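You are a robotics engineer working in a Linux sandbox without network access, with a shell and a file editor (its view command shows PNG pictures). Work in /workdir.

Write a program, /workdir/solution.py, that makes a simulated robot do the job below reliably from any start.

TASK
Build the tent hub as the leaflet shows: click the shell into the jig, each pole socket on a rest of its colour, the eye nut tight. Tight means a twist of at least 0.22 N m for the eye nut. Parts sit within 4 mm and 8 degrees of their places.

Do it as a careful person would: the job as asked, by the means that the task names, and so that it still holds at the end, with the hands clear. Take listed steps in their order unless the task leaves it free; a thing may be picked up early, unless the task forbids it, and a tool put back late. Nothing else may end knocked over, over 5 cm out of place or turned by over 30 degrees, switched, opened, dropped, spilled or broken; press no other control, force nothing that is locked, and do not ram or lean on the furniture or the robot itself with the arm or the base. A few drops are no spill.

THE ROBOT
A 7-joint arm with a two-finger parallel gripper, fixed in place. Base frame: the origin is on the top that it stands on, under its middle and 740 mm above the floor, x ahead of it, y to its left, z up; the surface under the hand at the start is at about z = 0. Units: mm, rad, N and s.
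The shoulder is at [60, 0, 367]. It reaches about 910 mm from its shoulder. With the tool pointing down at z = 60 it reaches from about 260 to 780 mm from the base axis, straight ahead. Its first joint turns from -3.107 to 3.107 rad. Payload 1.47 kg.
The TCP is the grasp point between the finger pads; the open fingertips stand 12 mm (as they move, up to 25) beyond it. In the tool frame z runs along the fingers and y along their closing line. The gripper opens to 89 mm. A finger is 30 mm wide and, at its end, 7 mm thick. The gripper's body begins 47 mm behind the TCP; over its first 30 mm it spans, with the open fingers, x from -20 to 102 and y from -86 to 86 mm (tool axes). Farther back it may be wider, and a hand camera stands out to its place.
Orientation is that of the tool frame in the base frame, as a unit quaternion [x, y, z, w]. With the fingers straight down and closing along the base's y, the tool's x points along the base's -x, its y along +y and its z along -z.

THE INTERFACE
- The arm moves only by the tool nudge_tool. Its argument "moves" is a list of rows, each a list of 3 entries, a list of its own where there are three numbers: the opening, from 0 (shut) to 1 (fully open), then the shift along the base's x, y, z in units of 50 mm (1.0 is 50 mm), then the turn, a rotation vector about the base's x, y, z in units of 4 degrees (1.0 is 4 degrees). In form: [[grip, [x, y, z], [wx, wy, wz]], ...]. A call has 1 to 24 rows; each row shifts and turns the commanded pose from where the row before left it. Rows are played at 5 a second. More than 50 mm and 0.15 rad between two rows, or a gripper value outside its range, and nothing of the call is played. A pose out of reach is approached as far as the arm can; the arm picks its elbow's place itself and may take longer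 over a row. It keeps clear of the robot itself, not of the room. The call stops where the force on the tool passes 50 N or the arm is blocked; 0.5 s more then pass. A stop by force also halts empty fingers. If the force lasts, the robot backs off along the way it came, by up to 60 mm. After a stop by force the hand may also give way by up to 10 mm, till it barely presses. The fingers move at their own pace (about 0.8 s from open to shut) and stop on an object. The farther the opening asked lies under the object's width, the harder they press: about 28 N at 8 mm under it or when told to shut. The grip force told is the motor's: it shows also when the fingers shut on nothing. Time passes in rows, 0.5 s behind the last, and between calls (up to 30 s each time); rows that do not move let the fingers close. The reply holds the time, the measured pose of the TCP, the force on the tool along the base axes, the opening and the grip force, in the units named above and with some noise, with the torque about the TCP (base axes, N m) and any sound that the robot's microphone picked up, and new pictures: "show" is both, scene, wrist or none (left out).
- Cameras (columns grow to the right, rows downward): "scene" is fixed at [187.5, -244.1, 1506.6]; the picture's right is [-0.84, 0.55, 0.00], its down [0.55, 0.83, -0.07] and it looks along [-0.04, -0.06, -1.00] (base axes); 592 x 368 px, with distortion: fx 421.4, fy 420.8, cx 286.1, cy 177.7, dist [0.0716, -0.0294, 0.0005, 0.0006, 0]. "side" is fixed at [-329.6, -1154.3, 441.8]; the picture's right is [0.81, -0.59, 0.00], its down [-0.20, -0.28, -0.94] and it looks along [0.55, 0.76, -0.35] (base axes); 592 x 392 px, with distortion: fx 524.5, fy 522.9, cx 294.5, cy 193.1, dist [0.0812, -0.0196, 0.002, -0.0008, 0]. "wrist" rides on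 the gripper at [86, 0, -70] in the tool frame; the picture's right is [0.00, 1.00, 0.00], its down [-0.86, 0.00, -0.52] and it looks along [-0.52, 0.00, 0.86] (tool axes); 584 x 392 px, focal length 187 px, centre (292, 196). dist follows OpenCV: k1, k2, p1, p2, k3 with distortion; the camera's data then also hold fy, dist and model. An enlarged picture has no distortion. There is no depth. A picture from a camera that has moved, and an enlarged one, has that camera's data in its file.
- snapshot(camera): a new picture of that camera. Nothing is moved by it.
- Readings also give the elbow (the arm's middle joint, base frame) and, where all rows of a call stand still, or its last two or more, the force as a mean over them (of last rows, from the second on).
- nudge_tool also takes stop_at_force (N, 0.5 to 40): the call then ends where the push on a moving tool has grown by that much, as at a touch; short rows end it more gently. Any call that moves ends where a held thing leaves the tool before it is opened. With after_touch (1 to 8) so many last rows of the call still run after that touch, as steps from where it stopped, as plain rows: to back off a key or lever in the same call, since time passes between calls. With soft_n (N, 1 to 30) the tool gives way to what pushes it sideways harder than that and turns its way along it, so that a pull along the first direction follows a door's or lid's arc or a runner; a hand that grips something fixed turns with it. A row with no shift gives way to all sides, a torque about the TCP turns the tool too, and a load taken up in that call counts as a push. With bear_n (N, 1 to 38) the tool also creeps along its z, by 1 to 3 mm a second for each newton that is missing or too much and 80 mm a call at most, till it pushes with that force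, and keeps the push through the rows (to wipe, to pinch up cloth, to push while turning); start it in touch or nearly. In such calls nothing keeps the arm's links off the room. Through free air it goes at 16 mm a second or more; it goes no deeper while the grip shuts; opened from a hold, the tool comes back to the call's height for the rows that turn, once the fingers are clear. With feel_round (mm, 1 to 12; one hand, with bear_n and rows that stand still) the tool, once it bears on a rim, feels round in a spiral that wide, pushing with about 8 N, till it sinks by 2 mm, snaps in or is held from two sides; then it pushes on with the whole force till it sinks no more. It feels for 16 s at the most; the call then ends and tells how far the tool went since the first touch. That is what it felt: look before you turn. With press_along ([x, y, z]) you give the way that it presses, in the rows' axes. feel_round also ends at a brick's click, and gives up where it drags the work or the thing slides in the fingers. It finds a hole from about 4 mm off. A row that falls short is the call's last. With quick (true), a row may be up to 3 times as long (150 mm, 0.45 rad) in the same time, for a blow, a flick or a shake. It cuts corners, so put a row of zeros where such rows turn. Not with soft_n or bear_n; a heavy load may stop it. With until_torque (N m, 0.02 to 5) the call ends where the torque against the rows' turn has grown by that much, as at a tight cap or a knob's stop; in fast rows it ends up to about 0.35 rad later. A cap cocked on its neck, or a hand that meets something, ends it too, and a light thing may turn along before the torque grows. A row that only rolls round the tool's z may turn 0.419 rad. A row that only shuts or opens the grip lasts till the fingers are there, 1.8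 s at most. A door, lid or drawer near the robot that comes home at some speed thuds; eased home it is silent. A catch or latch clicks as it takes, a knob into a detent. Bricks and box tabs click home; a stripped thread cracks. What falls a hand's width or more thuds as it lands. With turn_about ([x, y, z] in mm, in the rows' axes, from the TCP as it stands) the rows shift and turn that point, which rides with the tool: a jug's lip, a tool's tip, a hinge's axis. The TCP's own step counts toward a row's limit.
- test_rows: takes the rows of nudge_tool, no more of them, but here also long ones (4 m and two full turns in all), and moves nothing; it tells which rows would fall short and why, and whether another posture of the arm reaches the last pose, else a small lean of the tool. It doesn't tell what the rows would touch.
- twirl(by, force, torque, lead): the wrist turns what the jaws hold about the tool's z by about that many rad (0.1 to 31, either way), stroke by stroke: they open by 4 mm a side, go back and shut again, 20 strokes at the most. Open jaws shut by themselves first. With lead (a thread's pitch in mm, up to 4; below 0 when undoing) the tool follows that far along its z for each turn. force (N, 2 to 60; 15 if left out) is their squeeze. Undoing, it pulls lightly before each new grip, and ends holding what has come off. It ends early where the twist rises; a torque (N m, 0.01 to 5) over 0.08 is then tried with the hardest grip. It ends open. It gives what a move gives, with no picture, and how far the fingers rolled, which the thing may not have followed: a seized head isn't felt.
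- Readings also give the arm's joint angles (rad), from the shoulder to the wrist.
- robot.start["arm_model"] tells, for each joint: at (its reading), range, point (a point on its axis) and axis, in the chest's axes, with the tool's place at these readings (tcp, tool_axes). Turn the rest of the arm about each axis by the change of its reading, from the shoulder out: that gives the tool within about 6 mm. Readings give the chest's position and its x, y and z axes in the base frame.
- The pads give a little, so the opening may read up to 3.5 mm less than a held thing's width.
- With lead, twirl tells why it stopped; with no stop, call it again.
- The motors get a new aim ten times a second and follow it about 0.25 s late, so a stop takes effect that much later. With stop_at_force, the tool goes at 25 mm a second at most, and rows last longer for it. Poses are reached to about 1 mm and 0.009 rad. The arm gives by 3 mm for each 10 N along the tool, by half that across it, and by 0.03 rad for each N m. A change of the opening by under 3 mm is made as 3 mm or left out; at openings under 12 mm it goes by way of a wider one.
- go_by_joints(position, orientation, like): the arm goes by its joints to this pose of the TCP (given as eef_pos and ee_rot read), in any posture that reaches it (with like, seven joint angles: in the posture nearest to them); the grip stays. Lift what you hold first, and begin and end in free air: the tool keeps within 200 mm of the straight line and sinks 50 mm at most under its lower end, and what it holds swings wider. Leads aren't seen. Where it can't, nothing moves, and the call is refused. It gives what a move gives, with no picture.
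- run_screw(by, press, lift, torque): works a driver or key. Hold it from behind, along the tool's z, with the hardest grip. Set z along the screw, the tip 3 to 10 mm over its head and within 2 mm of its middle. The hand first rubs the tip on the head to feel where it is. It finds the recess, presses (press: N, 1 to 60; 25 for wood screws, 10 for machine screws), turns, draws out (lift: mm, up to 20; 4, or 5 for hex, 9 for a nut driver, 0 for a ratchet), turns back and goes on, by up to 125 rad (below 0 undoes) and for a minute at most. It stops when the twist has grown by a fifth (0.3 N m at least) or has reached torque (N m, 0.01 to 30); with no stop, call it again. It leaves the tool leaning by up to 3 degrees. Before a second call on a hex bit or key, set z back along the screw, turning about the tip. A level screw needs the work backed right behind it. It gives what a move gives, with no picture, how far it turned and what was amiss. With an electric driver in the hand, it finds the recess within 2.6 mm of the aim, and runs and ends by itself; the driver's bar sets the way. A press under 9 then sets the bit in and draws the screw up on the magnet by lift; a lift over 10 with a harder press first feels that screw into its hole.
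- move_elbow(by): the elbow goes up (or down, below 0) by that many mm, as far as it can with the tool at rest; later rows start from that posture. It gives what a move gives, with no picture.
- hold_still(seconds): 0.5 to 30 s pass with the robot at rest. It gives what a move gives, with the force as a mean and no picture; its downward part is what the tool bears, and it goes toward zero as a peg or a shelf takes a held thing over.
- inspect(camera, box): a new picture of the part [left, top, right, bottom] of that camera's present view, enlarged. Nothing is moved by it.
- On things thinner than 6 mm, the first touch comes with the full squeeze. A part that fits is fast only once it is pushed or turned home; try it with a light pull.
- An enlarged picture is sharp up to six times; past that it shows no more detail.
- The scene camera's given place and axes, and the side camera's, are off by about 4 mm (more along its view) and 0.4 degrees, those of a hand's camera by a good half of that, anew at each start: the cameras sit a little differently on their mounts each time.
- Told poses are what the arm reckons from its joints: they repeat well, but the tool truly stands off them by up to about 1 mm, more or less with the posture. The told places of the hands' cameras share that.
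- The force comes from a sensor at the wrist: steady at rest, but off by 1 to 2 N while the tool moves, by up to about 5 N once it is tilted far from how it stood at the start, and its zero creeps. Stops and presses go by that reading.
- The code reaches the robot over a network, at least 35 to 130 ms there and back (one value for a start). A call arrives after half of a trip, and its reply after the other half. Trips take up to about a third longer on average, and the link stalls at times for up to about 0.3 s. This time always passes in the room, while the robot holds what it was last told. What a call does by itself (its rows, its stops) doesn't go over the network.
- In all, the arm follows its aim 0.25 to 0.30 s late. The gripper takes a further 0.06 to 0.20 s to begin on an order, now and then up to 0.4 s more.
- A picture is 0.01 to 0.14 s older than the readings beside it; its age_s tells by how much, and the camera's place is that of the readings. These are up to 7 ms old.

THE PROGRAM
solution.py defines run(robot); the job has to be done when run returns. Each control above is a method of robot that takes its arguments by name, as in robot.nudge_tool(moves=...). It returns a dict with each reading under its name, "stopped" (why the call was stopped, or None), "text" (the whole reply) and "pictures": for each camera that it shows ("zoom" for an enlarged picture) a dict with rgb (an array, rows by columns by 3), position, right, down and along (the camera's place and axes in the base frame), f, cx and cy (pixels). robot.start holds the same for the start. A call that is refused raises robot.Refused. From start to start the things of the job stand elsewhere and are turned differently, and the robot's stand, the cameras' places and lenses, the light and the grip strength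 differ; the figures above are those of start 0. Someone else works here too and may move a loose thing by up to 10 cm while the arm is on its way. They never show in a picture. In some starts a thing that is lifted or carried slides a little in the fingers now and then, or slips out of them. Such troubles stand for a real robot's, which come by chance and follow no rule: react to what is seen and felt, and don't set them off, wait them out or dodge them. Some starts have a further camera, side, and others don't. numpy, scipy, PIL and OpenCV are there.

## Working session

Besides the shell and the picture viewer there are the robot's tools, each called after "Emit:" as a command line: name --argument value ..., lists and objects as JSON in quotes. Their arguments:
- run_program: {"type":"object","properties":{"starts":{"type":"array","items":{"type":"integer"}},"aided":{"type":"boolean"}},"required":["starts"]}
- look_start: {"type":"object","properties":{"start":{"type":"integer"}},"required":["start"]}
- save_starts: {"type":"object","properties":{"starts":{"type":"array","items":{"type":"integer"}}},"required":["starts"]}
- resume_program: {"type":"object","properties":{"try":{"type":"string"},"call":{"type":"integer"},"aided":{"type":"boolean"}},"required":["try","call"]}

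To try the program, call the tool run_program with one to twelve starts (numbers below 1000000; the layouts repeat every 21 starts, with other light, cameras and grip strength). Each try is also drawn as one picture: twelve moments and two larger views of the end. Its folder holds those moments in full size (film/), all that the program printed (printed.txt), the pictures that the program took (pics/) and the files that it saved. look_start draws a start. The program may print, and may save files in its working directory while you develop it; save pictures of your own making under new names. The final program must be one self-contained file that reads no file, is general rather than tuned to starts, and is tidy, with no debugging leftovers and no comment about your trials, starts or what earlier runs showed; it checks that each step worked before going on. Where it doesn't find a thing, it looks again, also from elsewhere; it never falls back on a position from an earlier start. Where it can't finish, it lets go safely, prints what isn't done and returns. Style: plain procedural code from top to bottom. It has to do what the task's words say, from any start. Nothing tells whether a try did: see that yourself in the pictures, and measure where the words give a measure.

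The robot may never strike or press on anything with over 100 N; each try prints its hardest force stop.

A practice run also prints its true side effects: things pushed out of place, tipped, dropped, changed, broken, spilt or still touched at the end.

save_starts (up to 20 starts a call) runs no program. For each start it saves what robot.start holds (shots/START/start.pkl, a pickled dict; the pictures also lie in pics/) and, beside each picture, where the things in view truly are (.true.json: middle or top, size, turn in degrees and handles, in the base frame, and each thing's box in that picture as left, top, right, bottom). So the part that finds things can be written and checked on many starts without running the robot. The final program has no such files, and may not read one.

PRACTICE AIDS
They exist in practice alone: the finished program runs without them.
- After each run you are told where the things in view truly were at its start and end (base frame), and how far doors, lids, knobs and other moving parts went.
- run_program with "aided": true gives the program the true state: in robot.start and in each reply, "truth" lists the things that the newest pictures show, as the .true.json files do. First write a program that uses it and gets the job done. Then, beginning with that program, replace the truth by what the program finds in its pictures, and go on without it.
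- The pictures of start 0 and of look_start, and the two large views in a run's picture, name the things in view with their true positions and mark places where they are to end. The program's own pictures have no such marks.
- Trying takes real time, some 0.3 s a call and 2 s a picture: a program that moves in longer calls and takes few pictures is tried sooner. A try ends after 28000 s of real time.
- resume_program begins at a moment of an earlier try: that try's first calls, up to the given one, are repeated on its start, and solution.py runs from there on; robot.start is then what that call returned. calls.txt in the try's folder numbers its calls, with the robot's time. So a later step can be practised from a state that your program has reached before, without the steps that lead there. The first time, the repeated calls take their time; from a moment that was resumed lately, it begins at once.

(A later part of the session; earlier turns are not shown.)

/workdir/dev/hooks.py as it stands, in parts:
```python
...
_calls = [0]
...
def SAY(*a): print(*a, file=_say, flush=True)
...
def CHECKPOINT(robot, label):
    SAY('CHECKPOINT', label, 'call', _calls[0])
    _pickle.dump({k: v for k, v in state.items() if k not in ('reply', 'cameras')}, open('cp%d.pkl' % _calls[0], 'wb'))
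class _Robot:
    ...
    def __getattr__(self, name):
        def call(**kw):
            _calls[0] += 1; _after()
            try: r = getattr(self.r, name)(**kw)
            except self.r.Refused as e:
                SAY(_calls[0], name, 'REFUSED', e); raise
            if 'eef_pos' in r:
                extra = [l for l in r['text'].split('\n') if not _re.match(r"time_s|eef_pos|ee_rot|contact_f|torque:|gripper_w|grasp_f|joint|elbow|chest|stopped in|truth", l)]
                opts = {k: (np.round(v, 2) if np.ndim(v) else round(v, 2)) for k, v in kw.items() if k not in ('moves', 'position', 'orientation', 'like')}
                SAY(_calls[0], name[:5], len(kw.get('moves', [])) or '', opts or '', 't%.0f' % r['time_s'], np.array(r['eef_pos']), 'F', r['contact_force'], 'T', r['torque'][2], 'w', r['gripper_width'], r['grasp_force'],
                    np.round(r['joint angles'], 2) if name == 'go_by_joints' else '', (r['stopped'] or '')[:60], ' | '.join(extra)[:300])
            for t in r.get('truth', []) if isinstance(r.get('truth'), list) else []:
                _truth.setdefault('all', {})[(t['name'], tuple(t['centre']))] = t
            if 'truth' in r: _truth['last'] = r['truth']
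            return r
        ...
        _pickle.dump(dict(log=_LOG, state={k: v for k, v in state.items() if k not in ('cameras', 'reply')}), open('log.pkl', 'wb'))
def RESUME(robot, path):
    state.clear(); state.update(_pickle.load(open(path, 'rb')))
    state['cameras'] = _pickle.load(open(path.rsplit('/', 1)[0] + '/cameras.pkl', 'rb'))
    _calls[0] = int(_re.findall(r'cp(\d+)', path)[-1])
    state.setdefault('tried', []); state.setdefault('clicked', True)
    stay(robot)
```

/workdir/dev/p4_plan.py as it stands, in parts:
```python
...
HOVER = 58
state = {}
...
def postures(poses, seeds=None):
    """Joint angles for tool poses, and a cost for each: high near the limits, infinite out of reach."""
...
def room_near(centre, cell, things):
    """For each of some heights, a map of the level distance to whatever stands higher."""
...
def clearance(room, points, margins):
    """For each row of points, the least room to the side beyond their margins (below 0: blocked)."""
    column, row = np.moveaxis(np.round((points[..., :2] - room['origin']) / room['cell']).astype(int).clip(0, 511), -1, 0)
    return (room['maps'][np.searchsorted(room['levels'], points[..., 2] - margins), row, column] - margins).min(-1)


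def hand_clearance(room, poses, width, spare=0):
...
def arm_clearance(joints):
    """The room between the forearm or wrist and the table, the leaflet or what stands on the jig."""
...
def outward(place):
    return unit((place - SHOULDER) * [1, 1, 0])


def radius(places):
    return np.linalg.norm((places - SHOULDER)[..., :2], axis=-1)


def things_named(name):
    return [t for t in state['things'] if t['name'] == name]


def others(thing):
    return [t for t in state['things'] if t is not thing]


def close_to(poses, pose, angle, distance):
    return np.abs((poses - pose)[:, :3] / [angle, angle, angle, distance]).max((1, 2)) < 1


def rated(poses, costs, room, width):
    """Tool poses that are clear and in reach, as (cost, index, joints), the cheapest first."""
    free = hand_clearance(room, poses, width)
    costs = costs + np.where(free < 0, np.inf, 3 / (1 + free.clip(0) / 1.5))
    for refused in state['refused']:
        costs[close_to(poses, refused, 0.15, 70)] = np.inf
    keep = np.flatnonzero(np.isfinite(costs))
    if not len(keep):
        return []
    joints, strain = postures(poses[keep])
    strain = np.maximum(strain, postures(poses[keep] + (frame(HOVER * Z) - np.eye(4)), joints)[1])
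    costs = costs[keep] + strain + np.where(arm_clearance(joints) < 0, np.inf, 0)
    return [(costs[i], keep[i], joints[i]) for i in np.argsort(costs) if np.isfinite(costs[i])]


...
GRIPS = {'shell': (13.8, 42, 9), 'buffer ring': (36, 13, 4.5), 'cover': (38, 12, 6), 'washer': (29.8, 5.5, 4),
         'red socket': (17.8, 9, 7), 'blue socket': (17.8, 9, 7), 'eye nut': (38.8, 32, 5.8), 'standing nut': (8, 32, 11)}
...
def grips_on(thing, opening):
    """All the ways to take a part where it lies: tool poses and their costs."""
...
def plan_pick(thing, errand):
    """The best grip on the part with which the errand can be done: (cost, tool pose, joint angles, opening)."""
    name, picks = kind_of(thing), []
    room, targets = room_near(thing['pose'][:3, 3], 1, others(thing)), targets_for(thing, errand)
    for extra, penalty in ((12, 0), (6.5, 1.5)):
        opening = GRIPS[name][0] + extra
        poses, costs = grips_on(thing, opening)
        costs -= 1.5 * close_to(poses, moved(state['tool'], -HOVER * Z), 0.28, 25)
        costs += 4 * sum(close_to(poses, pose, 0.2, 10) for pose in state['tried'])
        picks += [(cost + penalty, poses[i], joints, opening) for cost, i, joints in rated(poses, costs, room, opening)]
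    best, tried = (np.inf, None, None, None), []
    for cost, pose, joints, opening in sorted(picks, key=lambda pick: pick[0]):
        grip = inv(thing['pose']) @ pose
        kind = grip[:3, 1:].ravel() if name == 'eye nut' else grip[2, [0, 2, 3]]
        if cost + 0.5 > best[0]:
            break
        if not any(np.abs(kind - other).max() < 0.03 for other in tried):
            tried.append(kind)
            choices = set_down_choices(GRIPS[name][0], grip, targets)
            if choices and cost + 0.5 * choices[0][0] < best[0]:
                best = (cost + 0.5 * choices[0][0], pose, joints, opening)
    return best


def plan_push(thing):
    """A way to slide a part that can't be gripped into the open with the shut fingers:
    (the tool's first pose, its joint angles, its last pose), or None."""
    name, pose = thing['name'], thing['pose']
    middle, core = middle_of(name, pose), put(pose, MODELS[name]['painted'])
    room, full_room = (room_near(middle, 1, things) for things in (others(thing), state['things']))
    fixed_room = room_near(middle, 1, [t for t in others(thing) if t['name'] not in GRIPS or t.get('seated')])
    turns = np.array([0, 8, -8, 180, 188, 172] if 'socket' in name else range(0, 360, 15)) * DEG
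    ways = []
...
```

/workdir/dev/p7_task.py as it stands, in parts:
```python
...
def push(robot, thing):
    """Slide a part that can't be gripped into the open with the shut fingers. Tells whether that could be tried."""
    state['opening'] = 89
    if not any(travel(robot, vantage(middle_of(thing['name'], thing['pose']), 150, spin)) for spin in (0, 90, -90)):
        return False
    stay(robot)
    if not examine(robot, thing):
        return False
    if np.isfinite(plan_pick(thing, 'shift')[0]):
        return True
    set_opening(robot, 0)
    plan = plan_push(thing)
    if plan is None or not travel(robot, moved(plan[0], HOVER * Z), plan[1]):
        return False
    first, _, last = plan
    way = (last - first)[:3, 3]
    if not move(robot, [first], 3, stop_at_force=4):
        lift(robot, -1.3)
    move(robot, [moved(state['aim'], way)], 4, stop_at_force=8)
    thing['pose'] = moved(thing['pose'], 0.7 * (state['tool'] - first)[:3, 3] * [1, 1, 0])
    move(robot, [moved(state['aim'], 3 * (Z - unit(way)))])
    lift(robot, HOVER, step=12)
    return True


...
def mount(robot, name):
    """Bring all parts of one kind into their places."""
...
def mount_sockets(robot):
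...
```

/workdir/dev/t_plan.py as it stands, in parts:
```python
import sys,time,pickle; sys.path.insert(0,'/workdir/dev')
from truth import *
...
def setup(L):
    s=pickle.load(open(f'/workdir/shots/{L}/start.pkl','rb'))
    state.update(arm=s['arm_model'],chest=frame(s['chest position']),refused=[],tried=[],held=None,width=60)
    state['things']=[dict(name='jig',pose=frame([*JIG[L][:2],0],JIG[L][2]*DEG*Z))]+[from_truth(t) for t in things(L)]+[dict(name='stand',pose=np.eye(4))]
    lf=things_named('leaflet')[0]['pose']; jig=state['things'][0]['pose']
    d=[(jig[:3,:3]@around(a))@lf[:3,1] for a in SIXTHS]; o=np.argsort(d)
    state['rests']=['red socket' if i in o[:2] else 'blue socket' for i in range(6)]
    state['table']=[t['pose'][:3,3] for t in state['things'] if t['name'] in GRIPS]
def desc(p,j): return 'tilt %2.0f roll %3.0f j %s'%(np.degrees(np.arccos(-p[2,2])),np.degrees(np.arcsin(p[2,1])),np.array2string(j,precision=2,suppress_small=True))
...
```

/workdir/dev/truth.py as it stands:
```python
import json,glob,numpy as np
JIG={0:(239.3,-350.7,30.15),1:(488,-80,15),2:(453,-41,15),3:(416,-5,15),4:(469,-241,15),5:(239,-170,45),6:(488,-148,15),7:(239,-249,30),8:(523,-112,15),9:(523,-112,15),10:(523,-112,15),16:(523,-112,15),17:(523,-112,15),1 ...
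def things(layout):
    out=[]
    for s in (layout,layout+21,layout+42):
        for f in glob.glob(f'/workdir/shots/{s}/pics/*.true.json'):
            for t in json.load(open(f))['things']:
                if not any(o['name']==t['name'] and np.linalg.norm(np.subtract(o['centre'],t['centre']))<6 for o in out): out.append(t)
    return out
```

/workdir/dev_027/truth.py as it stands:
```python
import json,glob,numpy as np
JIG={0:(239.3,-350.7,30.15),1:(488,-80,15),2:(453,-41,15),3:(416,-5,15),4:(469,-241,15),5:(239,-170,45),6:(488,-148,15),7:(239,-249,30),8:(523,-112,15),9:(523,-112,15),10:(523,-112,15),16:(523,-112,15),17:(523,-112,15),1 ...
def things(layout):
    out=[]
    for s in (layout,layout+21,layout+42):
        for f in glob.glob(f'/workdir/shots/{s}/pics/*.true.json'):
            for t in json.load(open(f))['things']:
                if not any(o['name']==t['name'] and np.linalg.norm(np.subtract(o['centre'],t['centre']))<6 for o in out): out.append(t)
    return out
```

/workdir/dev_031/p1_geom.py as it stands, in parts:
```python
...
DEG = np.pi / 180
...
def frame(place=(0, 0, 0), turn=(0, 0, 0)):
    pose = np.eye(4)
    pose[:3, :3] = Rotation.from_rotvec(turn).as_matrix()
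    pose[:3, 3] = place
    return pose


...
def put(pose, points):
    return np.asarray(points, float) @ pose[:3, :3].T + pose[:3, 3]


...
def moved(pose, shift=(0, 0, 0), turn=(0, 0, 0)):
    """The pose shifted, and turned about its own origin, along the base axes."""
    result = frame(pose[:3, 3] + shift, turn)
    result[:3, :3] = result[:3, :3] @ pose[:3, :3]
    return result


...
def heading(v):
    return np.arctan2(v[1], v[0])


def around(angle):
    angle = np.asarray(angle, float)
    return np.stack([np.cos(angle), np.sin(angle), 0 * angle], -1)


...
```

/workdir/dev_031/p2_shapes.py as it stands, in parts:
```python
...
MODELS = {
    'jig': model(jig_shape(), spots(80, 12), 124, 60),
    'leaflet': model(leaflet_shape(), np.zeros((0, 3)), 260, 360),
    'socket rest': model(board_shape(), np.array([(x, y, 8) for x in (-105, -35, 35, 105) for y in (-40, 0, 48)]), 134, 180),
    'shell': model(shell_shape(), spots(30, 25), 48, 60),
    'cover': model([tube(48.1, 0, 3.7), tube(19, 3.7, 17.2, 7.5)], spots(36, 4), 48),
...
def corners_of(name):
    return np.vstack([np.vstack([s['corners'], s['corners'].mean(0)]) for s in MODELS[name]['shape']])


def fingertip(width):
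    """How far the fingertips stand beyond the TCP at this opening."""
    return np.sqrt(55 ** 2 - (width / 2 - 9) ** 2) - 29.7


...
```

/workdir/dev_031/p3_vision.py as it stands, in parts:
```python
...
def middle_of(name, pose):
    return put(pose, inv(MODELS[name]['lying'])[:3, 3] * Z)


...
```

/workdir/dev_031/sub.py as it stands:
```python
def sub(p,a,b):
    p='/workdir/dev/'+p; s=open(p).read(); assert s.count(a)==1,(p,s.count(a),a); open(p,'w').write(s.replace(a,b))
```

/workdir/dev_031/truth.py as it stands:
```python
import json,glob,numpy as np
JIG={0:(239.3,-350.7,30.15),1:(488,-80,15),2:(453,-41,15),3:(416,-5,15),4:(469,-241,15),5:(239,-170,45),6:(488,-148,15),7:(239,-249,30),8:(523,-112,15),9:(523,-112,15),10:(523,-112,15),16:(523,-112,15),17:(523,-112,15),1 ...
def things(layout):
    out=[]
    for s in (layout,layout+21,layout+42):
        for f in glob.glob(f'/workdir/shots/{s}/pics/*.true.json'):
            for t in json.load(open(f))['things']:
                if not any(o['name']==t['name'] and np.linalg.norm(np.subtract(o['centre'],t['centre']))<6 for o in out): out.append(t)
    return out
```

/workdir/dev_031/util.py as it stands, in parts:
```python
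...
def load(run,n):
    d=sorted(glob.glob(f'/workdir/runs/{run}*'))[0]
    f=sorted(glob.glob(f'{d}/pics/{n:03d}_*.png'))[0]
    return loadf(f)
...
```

```bash
cd /workdir; cat > /tmp/q.py <<'E'
import sys; sys.path.insert(0,'/workdir/dev')
from t_plan import *
import t_plan
for L in (14,4,13):
    setup(L); state['tool']=np.eye(4)
    state['things']=[t for t in state['things'] if t['name'] not in GRIPS or t['name']=='eye nut']
    t=things_named('eye nut')[0]; print(L,t['pose'][:3,3].round(),put(t['pose'],32*Z).round(),[ (o['name'],o['pose'][:3,3].round()) for o in others(t)])
    room=room_near(t['pose'][:3,3],1,others(t))
    for op in (50.8,45.3):
        poses,costs=grips_on(t,op); free=hand_clearance(room,poses,op); j,st=postures(poses); st2=postures(poses+(frame(HOVER*Z)-np.eye(4)),j)[1]; arm=arm_clearance(j)
        print(op,len(poses),'finite',np.isfinite(costs).sum(),'free',(free>0).sum(),'ik',np.isfinite(st).sum(),'ik2',np.isfinite(st2).sum(),'arm',(arm>0).sum(),'ik&free',((free>0)&np.isfinite(st)).sum(),'ik&arm',((arm>0)&np.isfinite(st)).sum(),'all',((free>0)&np.isfinite(st+st2+costs)&(arm>0)).sum())
        for i in np.flatnonzero(np.isfinite(st))[:8] if L==14 else []: print('   ',desc(poses[i],j[i]),'free %.1f arm %.0f st %.1f %.1f c %.1f'%(free[i],arm[i],st[i],st2[i],costs[i]))
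E
python3 /tmp/q.py
```

```text
14 [ 864. -209.   15.] [ 851. -181.    8.] [('jig', array([452., -43.,   0.])), ('leaflet', array([622., -16.,   0.])), ('socket rest', array([178., 121.,   0.])), ('stand', array([0., 0., 0.]))]
50.8 330 finite 330 free 124 ik 28 ik2 42 arm 224 ik&free 0 ik&arm 0 all 0
    tilt 64 roll   0 j [ 0.21  1.69 -0.86  0.71 -0.54  0.49 -1.27] free -16.6 arm -71 st 3.3 2.9 c 7.4
    tilt 60 roll   0 j [ 0.19  1.65 -0.8   0.72 -0.49  0.48 -1.37] free -16.6 arm -65 st 2.5 2.2 c 7.4
    tilt 56 roll   0 j [ 0.15  1.62 -0.72  0.72 -0.45  0.48 -1.48] free -16.6 arm -58 st 1.9 1.5 c 7.4
    tilt 52 roll   0 j [ 0.11  1.6  -0.64  0.69 -0.41  0.5  -1.59] free -16.6 arm -52 st 1.4 0.9 c 7.3
    tilt 48 roll   0 j [ 0.06  1.6  -0.55  0.63 -0.38  0.55 -1.7 ] free -16.6 arm -46 st 1.3 0.4 c 7.3
    tilt 44 roll   0 j [ 0.    1.63 -0.46  0.52 -0.35  0.62 -1.81] free -16.6 arm -40 st 3.7 0.2 c 7.3
    tilt 64 roll   0 j [ 0.34  1.74 -1.11  0.97 -0.24  0.13 -1.39] free -16.6 arm -50 st 6.4 5.8 c 9.4
    tilt 60 roll   0 j [ 0.3   1.67 -1.    0.97 -0.24  0.13 -1.51] free -16.6 arm -44 st 4.6 4.1 c 9.4
45.3 330 finite 330 free 124 ik 28 ik2 42 arm 224 ik&free 0 ik&arm 0 all 0
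    tilt 64 roll   0 j [ 0.21  1.69 -0.86  0.71 -0.54  0.49 -1.27] free -16.7 arm -71 st 3.3 2.9 c 7.4
    tilt 60 roll   0 j [ 0.19  1.65 -0.8   0.72 -0.49  0.48 -1.37] free -16.7 arm -65 st 2.5 2.2 c 7.4
    tilt 56 roll   0 j [ 0.15  1.62 -0.72  0.72 -0.45  0.48 -1.48] free -16.7 arm -58 st 1.9 1.5 c 7.4
    tilt 52 roll   0 j [ 0.11  1.6  -0.64  0.69 -0.41  0.5  -1.59] free -16.7 arm -52 st 1.4 0.9 c 7.3
    tilt 48 roll   0 j [ 0.06  1.6  -0.55  0.63 -0.38  0.55 -1.7 ] free -16.7 arm -46 st 1.3 0.4 c 7.3
    tilt 44 roll   0 j [ 0.    1.63 -0.46  0.52 -0.35  0.62 -1.81] free -16.7 arm -40 st 3.7 0.2 c 7.3
    tilt 64 roll   0 j [ 0.34  1.74 -1.11  0.97 -0.24  0.13 -1.39] free -16.7 arm -50 st 6.4 5.8 c 9.4
    tilt 60 roll   0 j [ 0.3   1.67 -1.    0.97 -0.24  0.13 -1.51] free -16.7 arm -44 st 4.6 4.1 c 9.4
4 [ 329. -168.   15.] [ 356. -151.    8.] [('jig', array([ 469., -241.,    0.])), ('leaflet', array([ 274., -348.,    0.])), ('stand', array([0., 0., 0.]))]
50.8 330 finite 330 free 0 ik 321 ik2 324 arm 282 ik&free 0 ik&arm 275 all 0
45.3 330 finite 330 free 0 ik 321 ik2 324 arm 282 ik&free 0 ik&arm 275 all 0
13 [591. 353.  15.] [575. 380.   9.] [('jig', array([451., 288.,   0.])), ('socket rest', array([172., 294.,   0.])), ('leaflet', array([504., 472.,   0.])), ('stand', array([0., 0., 0.]))]
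50.8 330 finite 330 free 0 ik 284 ik2 298 arm 274 ik&free 0 ik&arm 252 all 0
45.3 330 finite 330 free 0 ik 284 ik2 298 arm 274 ik&free 0 ik&arm 252 all 0
```

```bash
cd /workdir/dev; cat > x12.py <<'E'
def run(robot):
    import glob, os
    r = robot.hold_still(seconds=0.5)
    wanted = [l.split() for l in open('/workdir/dev/resume.txt') if l.strip()]
    def off(w):
        s = _pickle.load(open('/workdir/runs/%s/cp%s.pkl' % tuple(w[:2]), 'rb'))
        return np.abs(s['joints'] - r['joint angles']).max()
    w = min(wanted, key=off); print('resume', w, off(w))
    RESUME(robot, '/workdir/runs/%s/cp%s.pkl' % tuple(w[:2]))
    steps = ['shell', 'buffer ring', 'sockets', 'cover', 'washer', 'eye nut']
    if any(t.get('seated') for t in things_named('cover')): steps = steps[3:]
    if len(w) > 2: steps = steps[:steps.index(w[2].replace('_', ' ')) + 1]
    for step in steps:
        mount_sockets(robot) if step == 'sockets' else mount(robot, step)
    CHECKPOINT(robot, 'done')
    print('done')
E
cat build.sh; grep -n -B3 -m1 plan_push ../runs/031_start25/trace.txt | cut -c1-100;  grep -n -B3 -m1 plan_push ../runs/031_start30/trace.txt | cut -c1-100; grep CHECKPOINT ../runs/031_start25/trace.txt | head -8;  grep CHECKPOINT ../runs/031_start30/trace.txt | head -12
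```

```text
#!/bin/bash
# build.sh [extra files...] : core parts + extras
cd /workdir/dev; cat p1_geom.py p2_shapes.py p3_vision.py p4_plan.py p5_move.py p6_find.py p7_task.py "$@" > ../solution.py; python3 -c "import ast;ast.parse(open('/workdir/solution.py').read())"
135-  > plan_pick red socket seat cost inf False op None (0.4s)
136-  > plan_pick red socket shift cost inf False op None (0.5s)
137-CHECKPOINT handle red socket call 93
138:  > plan_push red socket ('[ 613.  -267.3   27.8] tilt 0.0 yaw 55.2', array([ 574., -324.,   28.
246-  > plan_pick blue socket seat cost inf False op None (0.4s)
247-  > plan_pick blue socket shift cost inf False op None (0.5s)
248-CHECKPOINT handle blue socket call 161
249:  > plan_push blue socket ('[470.5  32.7  27.7] tilt 0.0 yaw 48.4', array([425., -19.,  28.])) (
CHECKPOINT handle shell call 26
CHECKPOINT handle buffer ring call 57
CHECKPOINT handle red socket call 77
CHECKPOINT handle red socket call 93
CHECKPOINT handle red socket call 105
CHECKPOINT handle red socket call 117
CHECKPOINT handle red socket call 129
CHECKPOINT handle red socket call 141
CHECKPOINT handle shell call 27
CHECKPOINT handle buffer ring call 52
CHECKPOINT handle red socket call 69
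CHECKPOINT handle red socket call 87
CHECKPOINT handle blue socket call 105
CHECKPOINT handle blue socket call 124
CHECKPOINT handle blue socket call 143
CHECKPOINT handle blue socket call 161
CHECKPOINT handle blue socket call 175
CHECKPOINT handle blue socket call 187
CHECKPOINT handle blue socket call 199
CHECKPOINT handle blue socket call 211
```

```bash
cd /workdir/dev; printf '031_start35 268\n031_start25 93\n031_start30 161 sockets\n' > resume.txt; ./build.sh x12.py hooks.py
```

```text
(no output)
```

Emit:
resume_program --try "031_start35" --call 268

```text
start 35: the program crashed; ended at 511 s after 52 calls; force stops 0; side effects: hub pole0 is still touched; picture: runs/032_start35/film.png
truly, at the start (base frame, mm): buffer ring middle [724.0, -282.0, 9.0], turned -167.0 degrees; blue pole socket middle [103.0, 261.0, 13.0], turned -56.0 degrees; blue pole socket middle [367.0, 130.0, 9.0], turned 60.0 degrees; blue pole socket middle [325.0, 231.0, 9.0], turned 106.0 degrees; blue pole socket middle [289.0, 357.0, 9.0], turned 118.0 degrees; red pole socket middle [246.0, -51.0, 9.0], turned 55.0 degrees; red pole socket middle [213.0, 72.0, 17.0], turned 40.0 degrees; hub cover middle [565.0, -374.0, 9.0], turned -142.0 degrees; thick washer middle [630.0, -234.0, 4.0], turned -97.0 degrees; hub shell middle [366.0, -267.0, 33.0], turned -106.0 degrees; eye nut middle [853.0, -186.0, 9.0], turned -155.0 degrees; leaflet middle [681.0, 60.0, 133.0], turned -38.0 degrees; socket rest middle [178.0, 121.0, 9.0], turned -50.0 degrees
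truly, at the end (base frame, mm): buffer ring middle [453.0, -42.0, 26.0], turned -152.0 degrees; blue pole socket middle [540.0, -49.0, 88.0], turned 76.0 degrees; blue pole socket middle [500.0, -91.0, 26.0], turned -45.0 degrees; blue pole socket middle [519.0, -25.0, 26.0], turned 15.0 degrees; blue pole socket middle [404.0, 6.0, 26.0], turned 135.0 degrees; red pole socket middle [434.0, -111.0, 26.0], turned -105.0 degrees; red pole socket middle [385.0, -60.0, 26.0], turned -165.0 degrees; hub cover middle [453.0, -43.0, 45.0], turned -128.0 degrees; thick washer middle [383.0, -78.0, 27.0], turned 180.0 degrees; hub shell middle [453.0, -42.0, 38.0], turned -45.0 degrees; eye nut middle [853.0, -186.0, 9.0], turned -155.0 degrees; leaflet middle [681.0, 60.0, 133.0], turned -38.0 degrees; socket rest middle [178.0, 121.0, 9.0], turned -50.0 degrees
resume ['031_start30', '161', 'sockets'] 0.6759999999999999
Traceback (most recent call last):
  File "solution.py", line 1692, in run
    _run(_Robot(robot))
    ~~~~^^^^^^^^^^^^^^^
  File "solution.py", line 1600, in run
    mount_sockets(robot) if step == 'sockets' else mount(robot, step)
    ~~~~~~~~~~~~~^^^^^^^
  File "solution.py", line 1570, in mount_sockets
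    mount(robot, 'blue socket')
    ~~~~~^^^^^^^^^^^^^^^^^^^^^^
  File "solution.py", line 1548, in mount
    handle(robot, *next_errand(loose))
    ~~~~~~^^^^^^^^^^^^^^^^^^^^^^^^^^^^
  File "solution.py", line 1652, in g
    r = f(*a, **k)
  File "solution.py", line 1531, in handle
    raise RuntimeError(f"the {thing['name']} could not be set down")
RuntimeError: the blue socket could not be set down
```

Emit:
resume_program --try "031_start25" --call 93

```text
start 25: the program crashed; ended at 684 s after 269 calls; force stops 0; side effects: none; picture: runs/033_start25/film.png
truly, at the start (base frame, mm): buffer ring middle [456.0, 136.0, 9.0], turned 1.0 degrees; blue pole socket middle [572.0, -583.0, 9.0], turned 152.0 degrees; blue pole socket middle [484.0, -422.0, 9.0], turned -111.0 degrees; blue pole socket middle [666.0, -199.0, 9.0], turned 70.0 degrees; blue pole socket middle [733.0, -250.0, 9.0], turned -130.0 degrees; red pole socket middle [580.0, -491.0, 9.0], turned -23.0 degrees; red pole socket middle [571.0, -327.0, 9.0], turned -117.0 degrees; hub cover middle [225.0, -102.0, 9.0], turned 21.0 degrees; thick washer middle [557.0, -59.0, 4.0], turned -97.0 degrees; hub shell middle [397.0, 24.0, 33.0], turned -128.0 degrees; eye nut middle [351.0, -154.0, 9.0], turned 122.0 degrees; leaflet middle [204.0, -413.0, 133.0], turned 133.0 degrees
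truly, at the end (base frame, mm): buffer ring middle [466.0, -241.0, 26.0], turned -121.0 degrees; blue pole socket middle [418.0, -191.0, 26.0], turned 135.0 degrees; blue pole socket middle [449.0, -309.0, 26.0], turned -105.0 degrees; blue pole socket middle [515.0, -290.0, 26.0], turned -45.0 degrees; blue pole socket middle [399.0, -259.0, 26.0], turned -165.0 degrees; red pole socket middle [533.0, -223.0, 26.0], turned 15.0 degrees; red pole socket middle [485.0, -175.0, 26.0], turned 75.0 degrees; hub cover middle [467.0, -241.0, 45.0], turned 7.0 degrees; thick washer middle [467.0, -240.0, 58.0], turned -127.0 degrees; hub shell middle [467.0, -241.0, 38.0], turned -165.0 degrees; eye nut middle [352.0, -149.0, 9.0], turned 137.0 degrees; leaflet middle [204.0, -413.0, 133.0], turned 133.0 degrees
resume ['031_start25', '93'] 0.0019999999999997797
Traceback (most recent call last):
  File "solution.py", line 1692, in run
    _run(_Robot(robot))
    ~~~~^^^^^^^^^^^^^^^
  File "solution.py", line 1600, in run
    mount_sockets(robot) if step == 'sockets' else mount(robot, step)
                                                   ~~~~~^^^^^^^^^^^^^
  File "solution.py", line 1551, in mount
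    raise RuntimeError(f'the {name} could not be fitted')
RuntimeError: the eye nut could not be fitted
```

```bash
cd /workdir; grep -n -E '^ *26[3-9]' runs/031_start35/calls.txt | cut -c1-120; grep -E '^26[3-9] ' runs/031_start35/trace.txt | cut -c1-60; sed -n 1,30p runs/033_start25/trace.txt | cut -c1-150; n=$(grep -n 'plan_pick eye nut' runs/033_start25/trace.txt | head -1 | cut -d: -f1); sed -n "$((n)),$((n+40))p" runs/033_start25/trace.txt | cut -c1-160
```

```text
263:263 420.7 s nudge_tool
264:264 422.3 s nudge_tool
265:265 422.4 s inspect
266:266 425.9 s go_by_joints
267:267 427.3 s nudge_tool
268:268 427.3 s inspect
269:269 429.2 s go_by_joints
263 nudge 1  t414 [453.  -42.1 139. ] F [-0.3, 0.0, -0.5] T 
264 nudge 4 {'stop_at_force': 8} t416 [452.8 -42.  104.9] F 
265 nudge 13 {'stop_at_force': 4} t419 [452.9 -42.3  80.1] F
266 nudge 1  t421 [452.8 -42.2  80. ] F [-0.1, 0.6, -0.2] T 
267 nudge 5  t422 [452.7 -42.1 138.3] F [-0.2, 0.3, 0.2] T 0
268 picture 71 wrist zoom 5.2
269 go_by   t426 [ 829.9 -188.   111.6] F [-1.6, 0.7, -1.0] 
1 hold_  {'seconds': 0.5} t169 [ 536.7 -222.2  105.1] F [-0.2, -0.1, 0.0] T 0.0 w 25.8 0.0   mean force: [-0.18, -0.18, 0.12]
94 nudge 1  t170 [ 536.7 -222.2  105.2] F [0.0, -0.1, 0.1] T 0.0 w 25.8 0.0   mean force: [-0.17, -0.15, 0.12]
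  > plan_pick red socket seat cost inf False op None (0.6s)
  > plan_pick red socket shift cost inf False op None (0.6s)
CHECKPOINT handle red socket call 94
95 go_by   t173 [ 564.9 -321.9  150. ] F [-0.3, 0.2, 0.1] T 0.01 w 25.8 0.0 [-0.56  0.62 -0.01  1.72  0.01  0.76 -0.01]  
96 nudge 1  t174 [ 565.1 -321.6  150.2] F [-0.3, 0.0, 0.1] T 0.01 w 88.4 0.1   mean force: [-0.17, 0.02, 0.1]
97 picture 0 wrist zoom 3.8
  > refit red socket q 0.61 [ 572.3 -327.6    8.9] tilt 90.0 yaw -117.5 moved [ 0.8 -0.7 -0. ] (0.3s)
  > plan_pick red socket shift cost inf False op None (0.6s)
98 nudge 1  t178 [ 565.1 -321.7  150.2] F [-0.2, 0.0, 0.1] T 0.01 w 0.0 22.0   mean force: [-0.21, 0.03, 0.11]
  > plan_push red socket ('[ 614.6 -268.4   27.8] tilt 0.0 yaw 54.5', array([ 574., -325.,   28.])) (0.6s)
99 go_by   t181 [ 614.4 -267.3   85.6] F [-0.2, 0.0, 0.1] T 0.02 w 0.0 22.0 [-0.46  0.81  0.01  1.58 -0.01  0.75 -1.39]  
100 nudge 20 {'stop_at_force': 4} t185 [ 613.9 -266.8   27.9] F [-0.1, 0.1, 0.0] T 0.0 w 0.0 21.5   
101 nudge 18 {'stop_at_force': 8} t190 [ 574.3 -322.8   28.3] F [-0.6, 2.0, 3.2] T 0.0 w 0.0 22.3   
102 nudge 1  t190 [ 575.4 -320.8   30.4] F [-0.1, 0.0, 0.1] T 0.0 w 0.0 21.5   
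103 nudge 5  t192 [ 575.2 -320.4   88.5] F [0.0, 0.1, -0.1] T 0.01 w 0.0 21.5   
  > plan_pick red socket seat cost inf False op None (1.2s)
  > plan_pick red socket shift cost 11.2 [ 531.5 -396.3   33.1] tilt 28.4 yaw 65.1 op 24.3 (0.7s)
CHECKPOINT handle red socket call 103
  > plan_pick red socket shift cost 11.2 [ 531.5 -396.3   33.1] tilt 28.4 yaw 65.1 op 24.3 (0.7s)
104 go_by   t196 [ 531.1 -394.3   91.2] F [-0.3, 0.2, 0.0] T 0.06 w 0.0 21.2 [-0.28  0.89 -0.35  1.54 -0.3   0.83 -1.41]  
105 nudge 1  t198 [ 530.9 -394.5   91.2] F [-0.1, 0.4, 0.2] T 0.04 w 24.1 0.0   mean force: [-0.05, 0.26, 0.27]
106 picture 1 wrist zoom 1.2
  > refit red socket q 0.54 [ 542.3 -376.7    9. ] tilt 90.0 yaw -114.7 moved [-2.2 -9.9  0.1] (0.4s)
  > refit socket rest q 0.43 [ 673.1 -438.7    0. ] tilt 0.0 yaw -45.2 moved [1.3 0.3 0. ] (0.5s)
  > refit blue socket q 0.51 [ 572.4 -582.4    9. ] tilt 89.8 yaw 151.5 moved [-0.4  1.3 -0. ] (0.0s)
  > refit blue socket q 0.55 [ 485.4 -420.2    9. ] tilt 89.8 yaw -111.6 moved [ 1.   1.3 -0. ] (0.0s)
  > plan_pick red socket shift cost 7.2 [ 529.7 -408.3   29.1] tilt 5.0 yaw -114.7 op 29.8 (0.9s)
107 go_by   t204 [ 529.4 -407.2   86.8] F [0.0, 0.2, -0.1] T 0.01 w 24.1 0.0 [-0.7   0.89 -0.01  1.42 -0.02  0.92  1.31]  
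  > plan_pick eye nut stand cost inf False op None (0.4s)
  > plan_pick eye nut shift cost inf False op None (0.3s)
CHECKPOINT handle eye nut call 257
258 go_by   t454 [ 351.5 -151.3  150.4] F [0.1, 0.1, -0.3] T 0.01 w 38.4 0.0 [-0.38 -0.1  -0.1   2.75 -0.02  0.48  0.02]  
259 nudge 1  t455 [ 351.7 -151.5  150.3] F [0.1, 0.0, -0.2] T 0.01 w 88.7 0.1   mean force: [0.04, -0.05, -0.22]
260 picture 31 wrist zoom 3.6
  > refit eye nut q 0.47 [ 329.9 -167.7   15. ] tilt 76.1 yaw 29.7 moved [ 0.6 -1.4 -0. ] (0.4s)
  > plan_pick eye nut shift cost inf False op None (0.4s)
261 nudge 1  t458 [ 351.7 -151.5  150.2] F [0.1, -0.1, -0.3] T 0.01 w 0.0 22.4   mean force: [0.03, -0.05, -0.22]
  > plan_push eye nut ('[ 332.4 -166.3   47.9] tilt 0.0 yaw 59.7', array([ 294., -144.,   48.])) (0.6s)
262 go_by   t461 [ 331.4 -165.   106.4] F [0.0, 0.0, -0.1] T 0.01 w 0.0 23.0 [-0.37  0.05 -0.17  2.79  0.03  0.3  -1.61]  
263 nudge 20 {'stop_at_force': 4} t466 [ 331.6 -165.1   50.8] F [-0.2, -0.1, 0.6] T 0.01 w 0.0 22.6  stopped in row 20: the force on the tool changed by as much
264 nudge 1  t467 [ 331.7 -165.3   50.6] F [-0.8, -0.2, 2.4] T 0.01 w 0.0 22.5   
265 nudge 12 {'stop_at_force': 8} t470 [ 293.1 -142.    49.2] F [0.0, 0.0, -0.2] T 0.0 w 0.0 23.0   
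266 nudge 1  t471 [ 295.4 -143.3   52.6] F [0.0, 0.0, -0.4] T 0.01 w 0.0 23.5   
267 nudge 5  t473 [ 295.6 -143.6  110.4] F [0.0, 0.1, -0.2] T 0.01 w 0.0 22.5   
  > plan_pick eye nut stand cost 7.7 [ 333.9 -134.    30. ] tilt 40.0 yaw 29.7 op 50.8 (1.1s)
CHECKPOINT handle eye nut call 267
  > plan_pick eye nut stand cost 7.7 [ 333.9 -134.    30. ] tilt 40.0 yaw 29.7 op 50.8 (1.1s)
268 go_by   t477 [ 333.3 -133.    88.5] F [0.3, 0.3, 0.2] T 0.03 w 0.0 22.2 [ 0.12  0.42 -0.29  2.38 -0.38  0.96 -0.37]  
269 nudge 1  t479 [ 333.4 -132.9   88.5] F [0.1, 0.3, -0.1] T 0.04 w 51.3 0.1   mean force: [0.15, 0.35, -0.02]
270 picture 32 wrist zoom 2.3
  > refit eye nut q 0.46 [ 331.4 -166.8   15. ] tilt 76.0 yaw 32.4 moved [ 28.6 -15.    0. ] (0.6s)
  > plan_pick eye nut stand cost inf False op None (0.4s)
  > pick eye nut stand False (2.3s)
  > plan_pick eye nut stand cost inf False op None (0.3s)
  > plan_pick eye nut shift cost inf False op None (0.3s)
CHECKPOINT handle eye nut call 270
271 go_by   t482 [ 353.5 -150.8  150.1] F [-0.1, 0.1, -0.2] T 0.01 w 51.3 0.0 [-0.36 -0.09 -0.11  2.75 -0.02  0.48  0.02]  
272 nudge 1  t484 [ 353.6 -150.7  150. ] F [-0.2, 0.2, -0.2] T 0.01 w 88.7 0.1   mean force: [-0.13, 0.11, -0.23]
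273 picture 33 wrist zoom 3.6
  > refit eye nut q 0.45 [ 330.5 -169.3   15. ] tilt 76.0 yaw 34.1 moved [-0.9 -2.5 -0. ] (0.3s)
  > plan_pick eye nut shift cost inf False op None (0.4s)
274 nudge 1  t486 [ 353.6 -150.7  150. ] F [-0.2, 0.1, -0.3] T 0.01 w 0.0 23.1   mean force: [-0.12, 0.13, -0.26]
  > plan_push eye nut ('[ 332.9 -167.7   47.9] tilt 0.0 yaw -115.9', array([ 292., -148.,   48.])) (0.6s)
275 go_by   t490 [ 332.2 -166.   106.1] F [0.0, 0.1, -0.2] T 0.01 w 0.0 23.2 [-0.42  0.05 -0.13  2.79  0.03  0.3   1.45]  
276 nudge 20 {'stop_at_force': 4} t494 [ 332.5 -166.6   50.8] F [-0.2, 0.1, 0.5] T 0.01 w 0.0 22.5  stopped in row 20: the force on the tool changed by as much 
277 nudge 1  t495 [ 332.3 -166.7   50.6] F [-0.7, -0.2, 2.4] T 0.01 w 0.0 22.4   
278 nudge 12 {'stop_at_force': 8} t498 [ 291.4 -146.7   49.2] F [0.0, -0.1, -0.1] T 0.01 w 0.0 22.9   
279 nudge 1  t499 [ 294.4 -147.6   52.3] F [-0.2, 0.0, -0.2] T 0.01 w 0.0 22.6   
280 nudge 5  t501 [ 294.4 -147.8  110.2] F [0.1, -0.1, -0.2] T 0.01 w 0.0 22.7   
```

```bash
cd /workdir/dev; python3 - <<'E'
import sys; sys.path.insert(0,'/workdir/dev')
from sub import sub
s=open('p4_plan.py').read()
a=s.index('def plan_push(')
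s=s[:a]+'''def open_ways(thing, room, fixed_room):
    """The best level directions in which a part can slide into the open, as (cost, direction)."""
    name, pose = thing['name'], thing['pose']
    turns = np.array([0, 8, -8, 180, 188, 172] if 'socket' in name else range(0, 360, 15)) * DEG
    ways = []
    for way in around(heading(pose[:3, 2]) + turns):
        track = put(pose, MODELS[name]['painted']) + np.linspace(5, 55, 8)[:, None, None] * way
        if clearance(fixed_room, track, 2).min() > 0:
            end = radius(track[-1].mean(0))
            ways.append((150 / (clearance(room, track[-1] * [1, 1, 0] + 4 * Z, 0) + 15) + max(end - 650, 250 - end, 0) / 15, way))
    return sorted(ways, key=lambda option: option[0])[:8]


def plan_push(thing):
    """A way to slide a part that can't be gripped into the open with the shut fingers, from behind or with their
    tips on it or in its hole: (the tool's first pose, its joint angles, its last pose), or None."""
    name, pose = thing['name'], thing['pose']
    middle, corners, hole = middle_of(name, pose), put(pose, corners_of(name)), put(pose, GRIPS[name][1] * Z) - 3 * Z
    room, full_room, fixed_room = (room_near(middle, 1, things) for things in (
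        others(thing), state['things'], [t for t in others(thing) if t['name'] not in GRIPS or t.get('seated')]))
    heights = [height for height in corners[:, 2].min() + np.array([3, 10, 14]) if height < middle[2] + 9]
    options = []
    for (cost, way), quarter, lean in product(open_ways(thing, room, fixed_room), range(4), (0, -18, 18, -36, 36)):
        tool = (frame(turn=lean * DEG * np.cross(Z, outward(middle))) @ frame(turn=(heading(way) + quarter * np.pi / 2) * Z)
                @ frame(turn=np.pi * X))
        tips = put(tool, [(x, y, fingertip(0)) for x in (-15.5, 15.5) for y in (-7, 7)])
        tip, rear = tips[tips[:, 2] < tips[:, 2].min() + 1].mean(0), middle + way * ((corners - middle) @ way).min()
        touches = [((rear - back * way) * [1, 1, 0] + height * Z, back, abs(lean) / 15 + height / 10 + back / 20 - quarter % 2 / 2)
                   for height in heights for back in (14, 24, 34)]
        touches.append((hole, 0, abs(tool[2, 1]) * 3 + 3 * (0.6 - abs(tool[2, 0])) if name == 'eye nut' else 8 + abs(lean) / 15))
        for point, back, extra in touches:
            first = moved(tool, point - tip)
            options.append((first, moved(first, 15 * Z * (back == 0)), moved(first, (back + 45) * way), cost + extra))
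    if not options:
        return None
    firsts, touches, lasts, costs = map(np.array, zip(*options))
    costs[hand_clearance(full_room, touches, 0) < 0] = np.inf
    for share in (0.33, 0.67, 1):
        costs[hand_clearance(fixed_room, firsts + share * (lasts - firsts), 0) < 0] = np.inf
    for _, i, joints in rated(firsts, costs + tried_before(firsts), room, 0):
        if np.isfinite(postures(lasts[i:i + 1], joints)[1][0]):
            return firsts[i], joints, lasts[i]
    return None
'''
open('p4_plan.py','w').write(s)
sub('p4_plan.py',"""        costs -= 1.5 * close_to(poses, moved(state['tool'], -HOVER * Z), 0.28, 25)
        costs += 4 * sum(close_to(poses, pose, 0.2, 10) for pose in state['tried'])
""","""        costs += tried_before(poses) - 1.5 * close_to(poses, moved(state['tool'], -HOVER * Z), 0.28, 25)
""")
sub('p4_plan.py',"def rated(","""def tried_before(poses):
    \"\"\"A cost for tool poses that are much like those of earlier grips and pushes.\"\"\"
    return 4 * sum(close_to(poses, pose, 0.2, 10) for pose in state['tried'])


def rated(""")
sub('p7_task.py',"""    way = (last - first)[:3, 3]
""","""    way = (last - first)[:3, 3]
    state['tried'].append(first)
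""")
E
cd ..; python3 dev/t_plan.py 4 9 13 14 18 | grep -E -A2 'LAYOUT|push|NONE' | grep -E 'LAYOUT|push|NONE|nut|ROUTE' | cut -c1-150; cd dev; printf '031_start35 268\n033_start25 257\n031_start30 161 sockets\n' > resume.txt; ./build.sh x12.py hooks.py; sed -n '160,170p' ../runs/033_start25/calls.txt | head -0; grep -c . ../runs/033_start25/calls.txt; head -3 ../runs/033_start25/calls.txt; grep -E ' 45[0-4]\.[0-9] s' ../runs/033_start25/calls.txt; grep -E '^25[5-8] ' ../runs/033_start25/trace.txt | cut -c1-50
```

```text
LAYOUT 4
  eye nut     push [ 329. -168.   15.] [-0.97  0.22  0.  ] z 33 tilt 18 roll  -4 j [-0.47  0.45  0.01  2.46  0.01  0.54 -0.24]
  eye nut     stand r=286 c  7.4 op 12 tilt 40 roll  -0 j [ 0.15  0.58 -0.32  2.43 -0.41  0.75 -0.35] | tilt 58 cost 4.1  1.3s
LAYOUT 9
  blue socket push [423. -23.   9.] [0.54 0.84 0.  ] z 32 tilt 18 roll   9 j [-0.16  0.46 -0.04  2.45 -0.05  0.54  0.42]
LAYOUT 13
  eye nut     push [591. 353.  15.] [-0.52  0.86  0.  ] z 35 tilt 36 roll  -3 j [ 0.64  0.93 -0.    1.94  0.   -0.36  0.09]
  eye nut     shift r=647 c  4.0 op 12 tilt  0 roll   0 j [0.71 1.04 0.   1.34 0.   0.76 1.74] | tilt 3 cost 1.6  1.8s
  eye nut     stand r=574 c  8.2 op 12 tilt 48 roll   0 j [ 0.52  1.   -0.15  2.18  0.15 -0.85  0.17] | tilt 44 cost 4.3  2.0s
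LAYOUT 14
   eye nut NONE [ 864. -209.   15.]
LAYOUT 18
  blue socket push [167. 244.   9.] [ 0.14 -0.99  0.  ] z 39 tilt  0 roll   0 j [ 1.26  0.35 -0.    2.74 -0.    0.05  1.12]
362
1 0.8 s nudge_tool
2 0.9 s inspect
3 1.1 s inspect
257 450.3 s nudge_tool
258 450.4 s inspect
259 453.7 s go_by_joints
255 nudge 1  t449 [ 467.  -238.9   79.8] F [-0.2, 
256 nudge 5  t450 [ 466.2 -238.6  138.4] F [-0.1, 
257 picture 30 wrist zoom 5.1
258 go_by   t454 [ 351.5 -151.3  150.4] F [0.1, 0.
```

```bash
cd /workdir; cat > /tmp/q.py <<'E'
import sys; sys.path.insert(0,'/workdir/dev')
from t_plan import *
setup(14); state['tool']=np.eye(4)
state['things']=[t for t in state['things'] if t['name'] not in GRIPS or t['name']=='eye nut']
t=things_named('eye nut')[0]; pose=t['pose']; middle=middle_of('eye nut',pose); hole=put(pose,32*Z)-3*Z
room=room_near(middle,1,others(t)); full=room_near(middle,1,state['things'])
print([(round(c,1),round(heading(w)/DEG)) for c,w in open_ways(t,room,room)], 'outward',heading(outward(middle))/DEG, 'axis',heading(pose[:3,2])/DEG)
for side in (-30,0,30):
  for lean in (-30,-36,-45,-54):
    out=[]
    for spin in range(0,360,30):
        ax=put(frame(turn=side*DEG*Z),np.cross(Z,outward(middle)))
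        tool=frame(turn=lean*DEG*ax)@frame(turn=(heading(outward(middle))+spin*DEG)*Z)@frame(turn=np.pi*X)
        tips = put(tool, [(x, y, fingertip(0)) for x in (-15.5, 15.5) for y in (-7, 7)]); tip=tips[tips[:, 2] < tips[:, 2].min() + 1].mean(0)
        f=moved(tool,hole-tip)[None]; j,c=postures(f)
        out.append('%s%s%s%s'%('R' if np.isfinite(c[0]) else '-','F' if hand_clearance(room,f,0)[0]>0 else '-','S' if hand_clearance(full,moved(f[0],15*Z)[None],0)[0]>0 else '-','A' if arm_clearance(j)[0]>0 else '-'))
    print(side,lean,' '.join(out))
E
python3 /tmp/q.py
```

```text
[(np.float64(10.3), -155), (np.float64(10.6), -140), (np.float64(10.6), -170), (np.float64(11.1), -125), (np.float64(11.6), 175), (np.float64(11.9), -110), (np.float64(12.7), -95), (np.float64(13.6), -80)] outward -13.125812646832422 axis 115.00000000000001
-30 -30 ---- ---- ---- R--A ---A ---- ---- ---- ---- R--A ---A ----
-30 -36 R--- R--- R--- R--- R--- R--- R--- ---- R--- R--- R--- R---
-30 -45 R--- R--- R--- R--- R--- R--- R--- ---- R--- R--- R--- R---
-30 -54 R--- R--- R--- R--- R--- R--- R--- ---- R--- R--- R--- R---
0 -30 R--A R--A R--A R--A R--A R--A ---A R--A R--A R--A RF-A R--A
0 -36 R--A R--A R--A R--A R--A R--A ---A R--A R--A R--A R--A R--A
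0 -45 R--A R--A R--A R--A R--A R--A R--A R--A R--A R--A R--A R--A
0 -54 R--A R--A R--A R--A R--A R--A R--A R--A R--A R--A R--A R--A
30 -30 -FSA -FSA -F-A R--A ---A -F-A -FSA -FSA -F-A RFSA -F-A -F-A
30 -36 RFSA RFSA RF-A R--A R--A -F-A RFSA RFSA RF-A RFSA RF-A RF-A
30 -45 RFSA RFSA RF-A R--A R--A -F-A RFSA R-SA RF-A RFSA RF-A RF-A
30 -54 RFSA RFSA RF-A R--A R--A -F-A R--A R--A R--A RFSA RF-A RF-A
```

```bash
cd /workdir/dev; python3 - <<'E'
import sys; sys.path.insert(0,'/workdir/dev')
from sub import sub
sub('p4_plan.py',"""    options = []
    for (cost, way), quarter, lean in product(open_ways(thing, room, fixed_room), range(4), (0, -18, 18, -36, 36)):
        tool = (frame(turn=lean * DEG * np.cross(Z, outward(middle))) @ frame(turn=(heading(way) + quarter * np.pi / 2) * Z)
                @ frame(turn=np.pi * X))
""","""    options, leans = [], [(0, 0), *product((18, 36), (0, -35, 35, 180))]
    for (cost, way), quarter, (lean, side) in product(open_ways(thing, room, fixed_room), range(4), leans):
        tool = (frame(turn=lean * DEG * around(heading(outward(middle)) + (side - 90) * DEG))
                @ frame(turn=(heading(way) + quarter * np.pi / 2) * Z) @ frame(turn=np.pi * X))
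""")
sub('p4_plan.py',"back, abs(lean) / 15 + height","back, lean / 10 + height")
sub('p4_plan.py',"8 + abs(lean) / 15","8 + lean / 10")
E
cd ..; time python3 dev/t_plan.py 4 9 13 14 18 | grep -E -A2 'LAYOUT|push|NONE' | grep -E 'LAYOUT|push|NONE|nut|ROUTE' | cut -c1-150; cd dev; python3 - <<'E'
s=open('/workdir/dev/x12.py').read()
print(s.count('resume'))
E
./build.sh x12.py hooks.py; grep -E ' (422|423)\.[0-9] s' ../runs/031_start35/calls.txt
```

```text
LAYOUT 4
  eye nut     push [ 329. -168.   15.] [-0.97  0.22  0.  ] z 33 tilt 18 roll  -4 j [-0.47  0.45  0.01  2.46  0.01  0.54 -0.24]
  eye nut     stand r=286 c  7.4 op 12 tilt 40 roll  -0 j [ 0.15  0.58 -0.32  2.43 -0.41  0.75 -0.35] | tilt 58 cost 4.1  1.4s
LAYOUT 9
  blue socket push [423. -23.   9.] [0.54 0.84 0.  ] z 28 tilt  0 roll   0 j [-0.26  0.42 -0.    2.68 -0.    0.04 -1.25]
LAYOUT 13
  eye nut     push [591. 353.  15.] [-0.52  0.86  0.  ] z 35 tilt 36 roll  -3 j [ 0.64  0.93 -0.    1.94  0.   -0.36  0.09]
  eye nut     shift r=647 c  4.0 op 12 tilt  0 roll   0 j [0.71 1.04 0.   1.34 0.   0.76 1.74] | tilt 3 cost 1.6  1.8s
  eye nut     stand r=574 c  8.2 op 12 tilt 48 roll   0 j [ 0.52  1.   -0.15  2.18  0.15 -0.85  0.17] | tilt 44 cost 4.3  2.0s
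LAYOUT 14
  eye nut     push [ 864. -209.   15.] [-0.98 -0.17  0.  ] z 34 tilt 36 roll  -7 j [-0.39  1.56  0.33  0.57  0.23  0.58 -0.8 ]
  eye nut     push [ 815. -218.   15.] [-0.91 -0.42  0.  ] z 34 tilt 36 roll   3 j [-0.57  1.3   0.44  1.15  0.19  0.3  -1.15]
  eye nut     stand r=726 c  9.0 op 12 tilt 28 roll  -0 j [ 0.    1.21 -0.34  1.2  -0.21  0.51 -1.92] | tilt 64 cost 6.5  1.3s
LAYOUT 18
  blue socket push [167. 244.   9.] [ 0.14 -0.99  0.  ] z 39 tilt  0 roll   0 j [ 1.26  0.35 -0.    2.74 -0.    0.05  1.12]
2
264 422.3 s nudge_tool
265 422.4 s inspect
real	2m9.690s
user	2m5.420s
sys	0m4.448s
```

```bash
cd /workdir/dev; python3 - <<'E'
import sys; sys.path.insert(0,'/workdir/dev')
from sub import sub
sub('hooks.py',"SAY(_calls[0], name, 'REFUSED', e); raise","SAY(_calls[0], name, 'REFUSED', e); _calls[0] -= 1; raise")
sub('hooks.py',"_calls[0] = int(_re.findall(r'cp(\\d+)', path)[-1])","_calls[0] = at + 1")
sub('hooks.py',"def RESUME(robot, path):","def RESUME(robot, path, at):")
sub('x12.py',"tuple(w[:2]))\n    steps","tuple(w[:2]), int(w[2]))\n    assert off(w) < 0.02\n    steps")
sub('x12.py',"if len(w) > 2: steps = steps[:steps.index(w[2].replace","if len(w) > 3: steps = steps[:steps.index(w[3].replace")
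E
printf '031_start35 268 265\n033_start25 257 258\n031_start30 161 161 sockets\n' > resume.txt; ./build.sh x12.py hooks.py
```

```text
(no output)
```

Emit:
resume_program --try "031_start35" --call 265

```text
start 35: the program crashed; ended at 421 s after 2 calls; force stops 0; side effects: none; picture: runs/034_start35/film.png
truly, at the start (base frame, mm): buffer ring middle [724.0, -282.0, 9.0], turned -167.0 degrees; blue pole socket middle [103.0, 261.0, 13.0], turned -56.0 degrees; blue pole socket middle [367.0, 130.0, 9.0], turned 60.0 degrees; blue pole socket middle [325.0, 231.0, 9.0], turned 106.0 degrees; blue pole socket middle [289.0, 357.0, 9.0], turned 118.0 degrees; red pole socket middle [246.0, -51.0, 9.0], turned 55.0 degrees; red pole socket middle [213.0, 72.0, 17.0], turned 40.0 degrees; hub cover middle [565.0, -374.0, 9.0], turned -142.0 degrees; thick washer middle [630.0, -234.0, 4.0], turned -97.0 degrees; hub shell middle [366.0, -267.0, 33.0], turned -106.0 degrees; eye nut middle [853.0, -186.0, 9.0], turned -155.0 degrees; leaflet middle [681.0, 60.0, 133.0], turned -38.0 degrees; socket rest middle [178.0, 121.0, 9.0], turned -50.0 degrees
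truly, at the end (base frame, mm): buffer ring middle [453.0, -42.0, 26.0], turned -152.0 degrees; blue pole socket middle [470.0, 26.0, 26.0], turned 75.0 degrees; blue pole socket middle [500.0, -91.0, 26.0], turned -45.0 degrees; blue pole socket middle [519.0, -24.0, 26.0], turned 15.0 degrees; blue pole socket middle [404.0, 6.0, 26.0], turned 135.0 degrees; red pole socket middle [434.0, -108.0, 26.0], turned -105.0 degrees; red pole socket middle [385.0, -60.0, 26.0], turned -165.0 degrees; hub cover middle [453.0, -42.0, 45.0], turned -113.0 degrees; thick washer middle [453.0, -42.0, 58.0], turned -82.0 degrees; hub shell middle [453.0, -42.0, 38.0], turned -45.0 degrees; eye nut middle [853.0, -186.0, 9.0], turned -155.0 degrees; leaflet middle [681.0, 60.0, 133.0], turned -38.0 degrees; socket rest middle [178.0, 121.0, 9.0], turned -50.0 degrees
resume ['031_start35', '268', '265'] 0.025999999999999995
Traceback (most recent call last):
  File "solution.py", line 1703, in run
    _run(_Robot(robot))
    ~~~~^^^^^^^^^^^^^^^
  File "solution.py", line 1606, in run
    assert off(w) < 0.02
           ^^^^^^^^^^^^^
AssertionError
```

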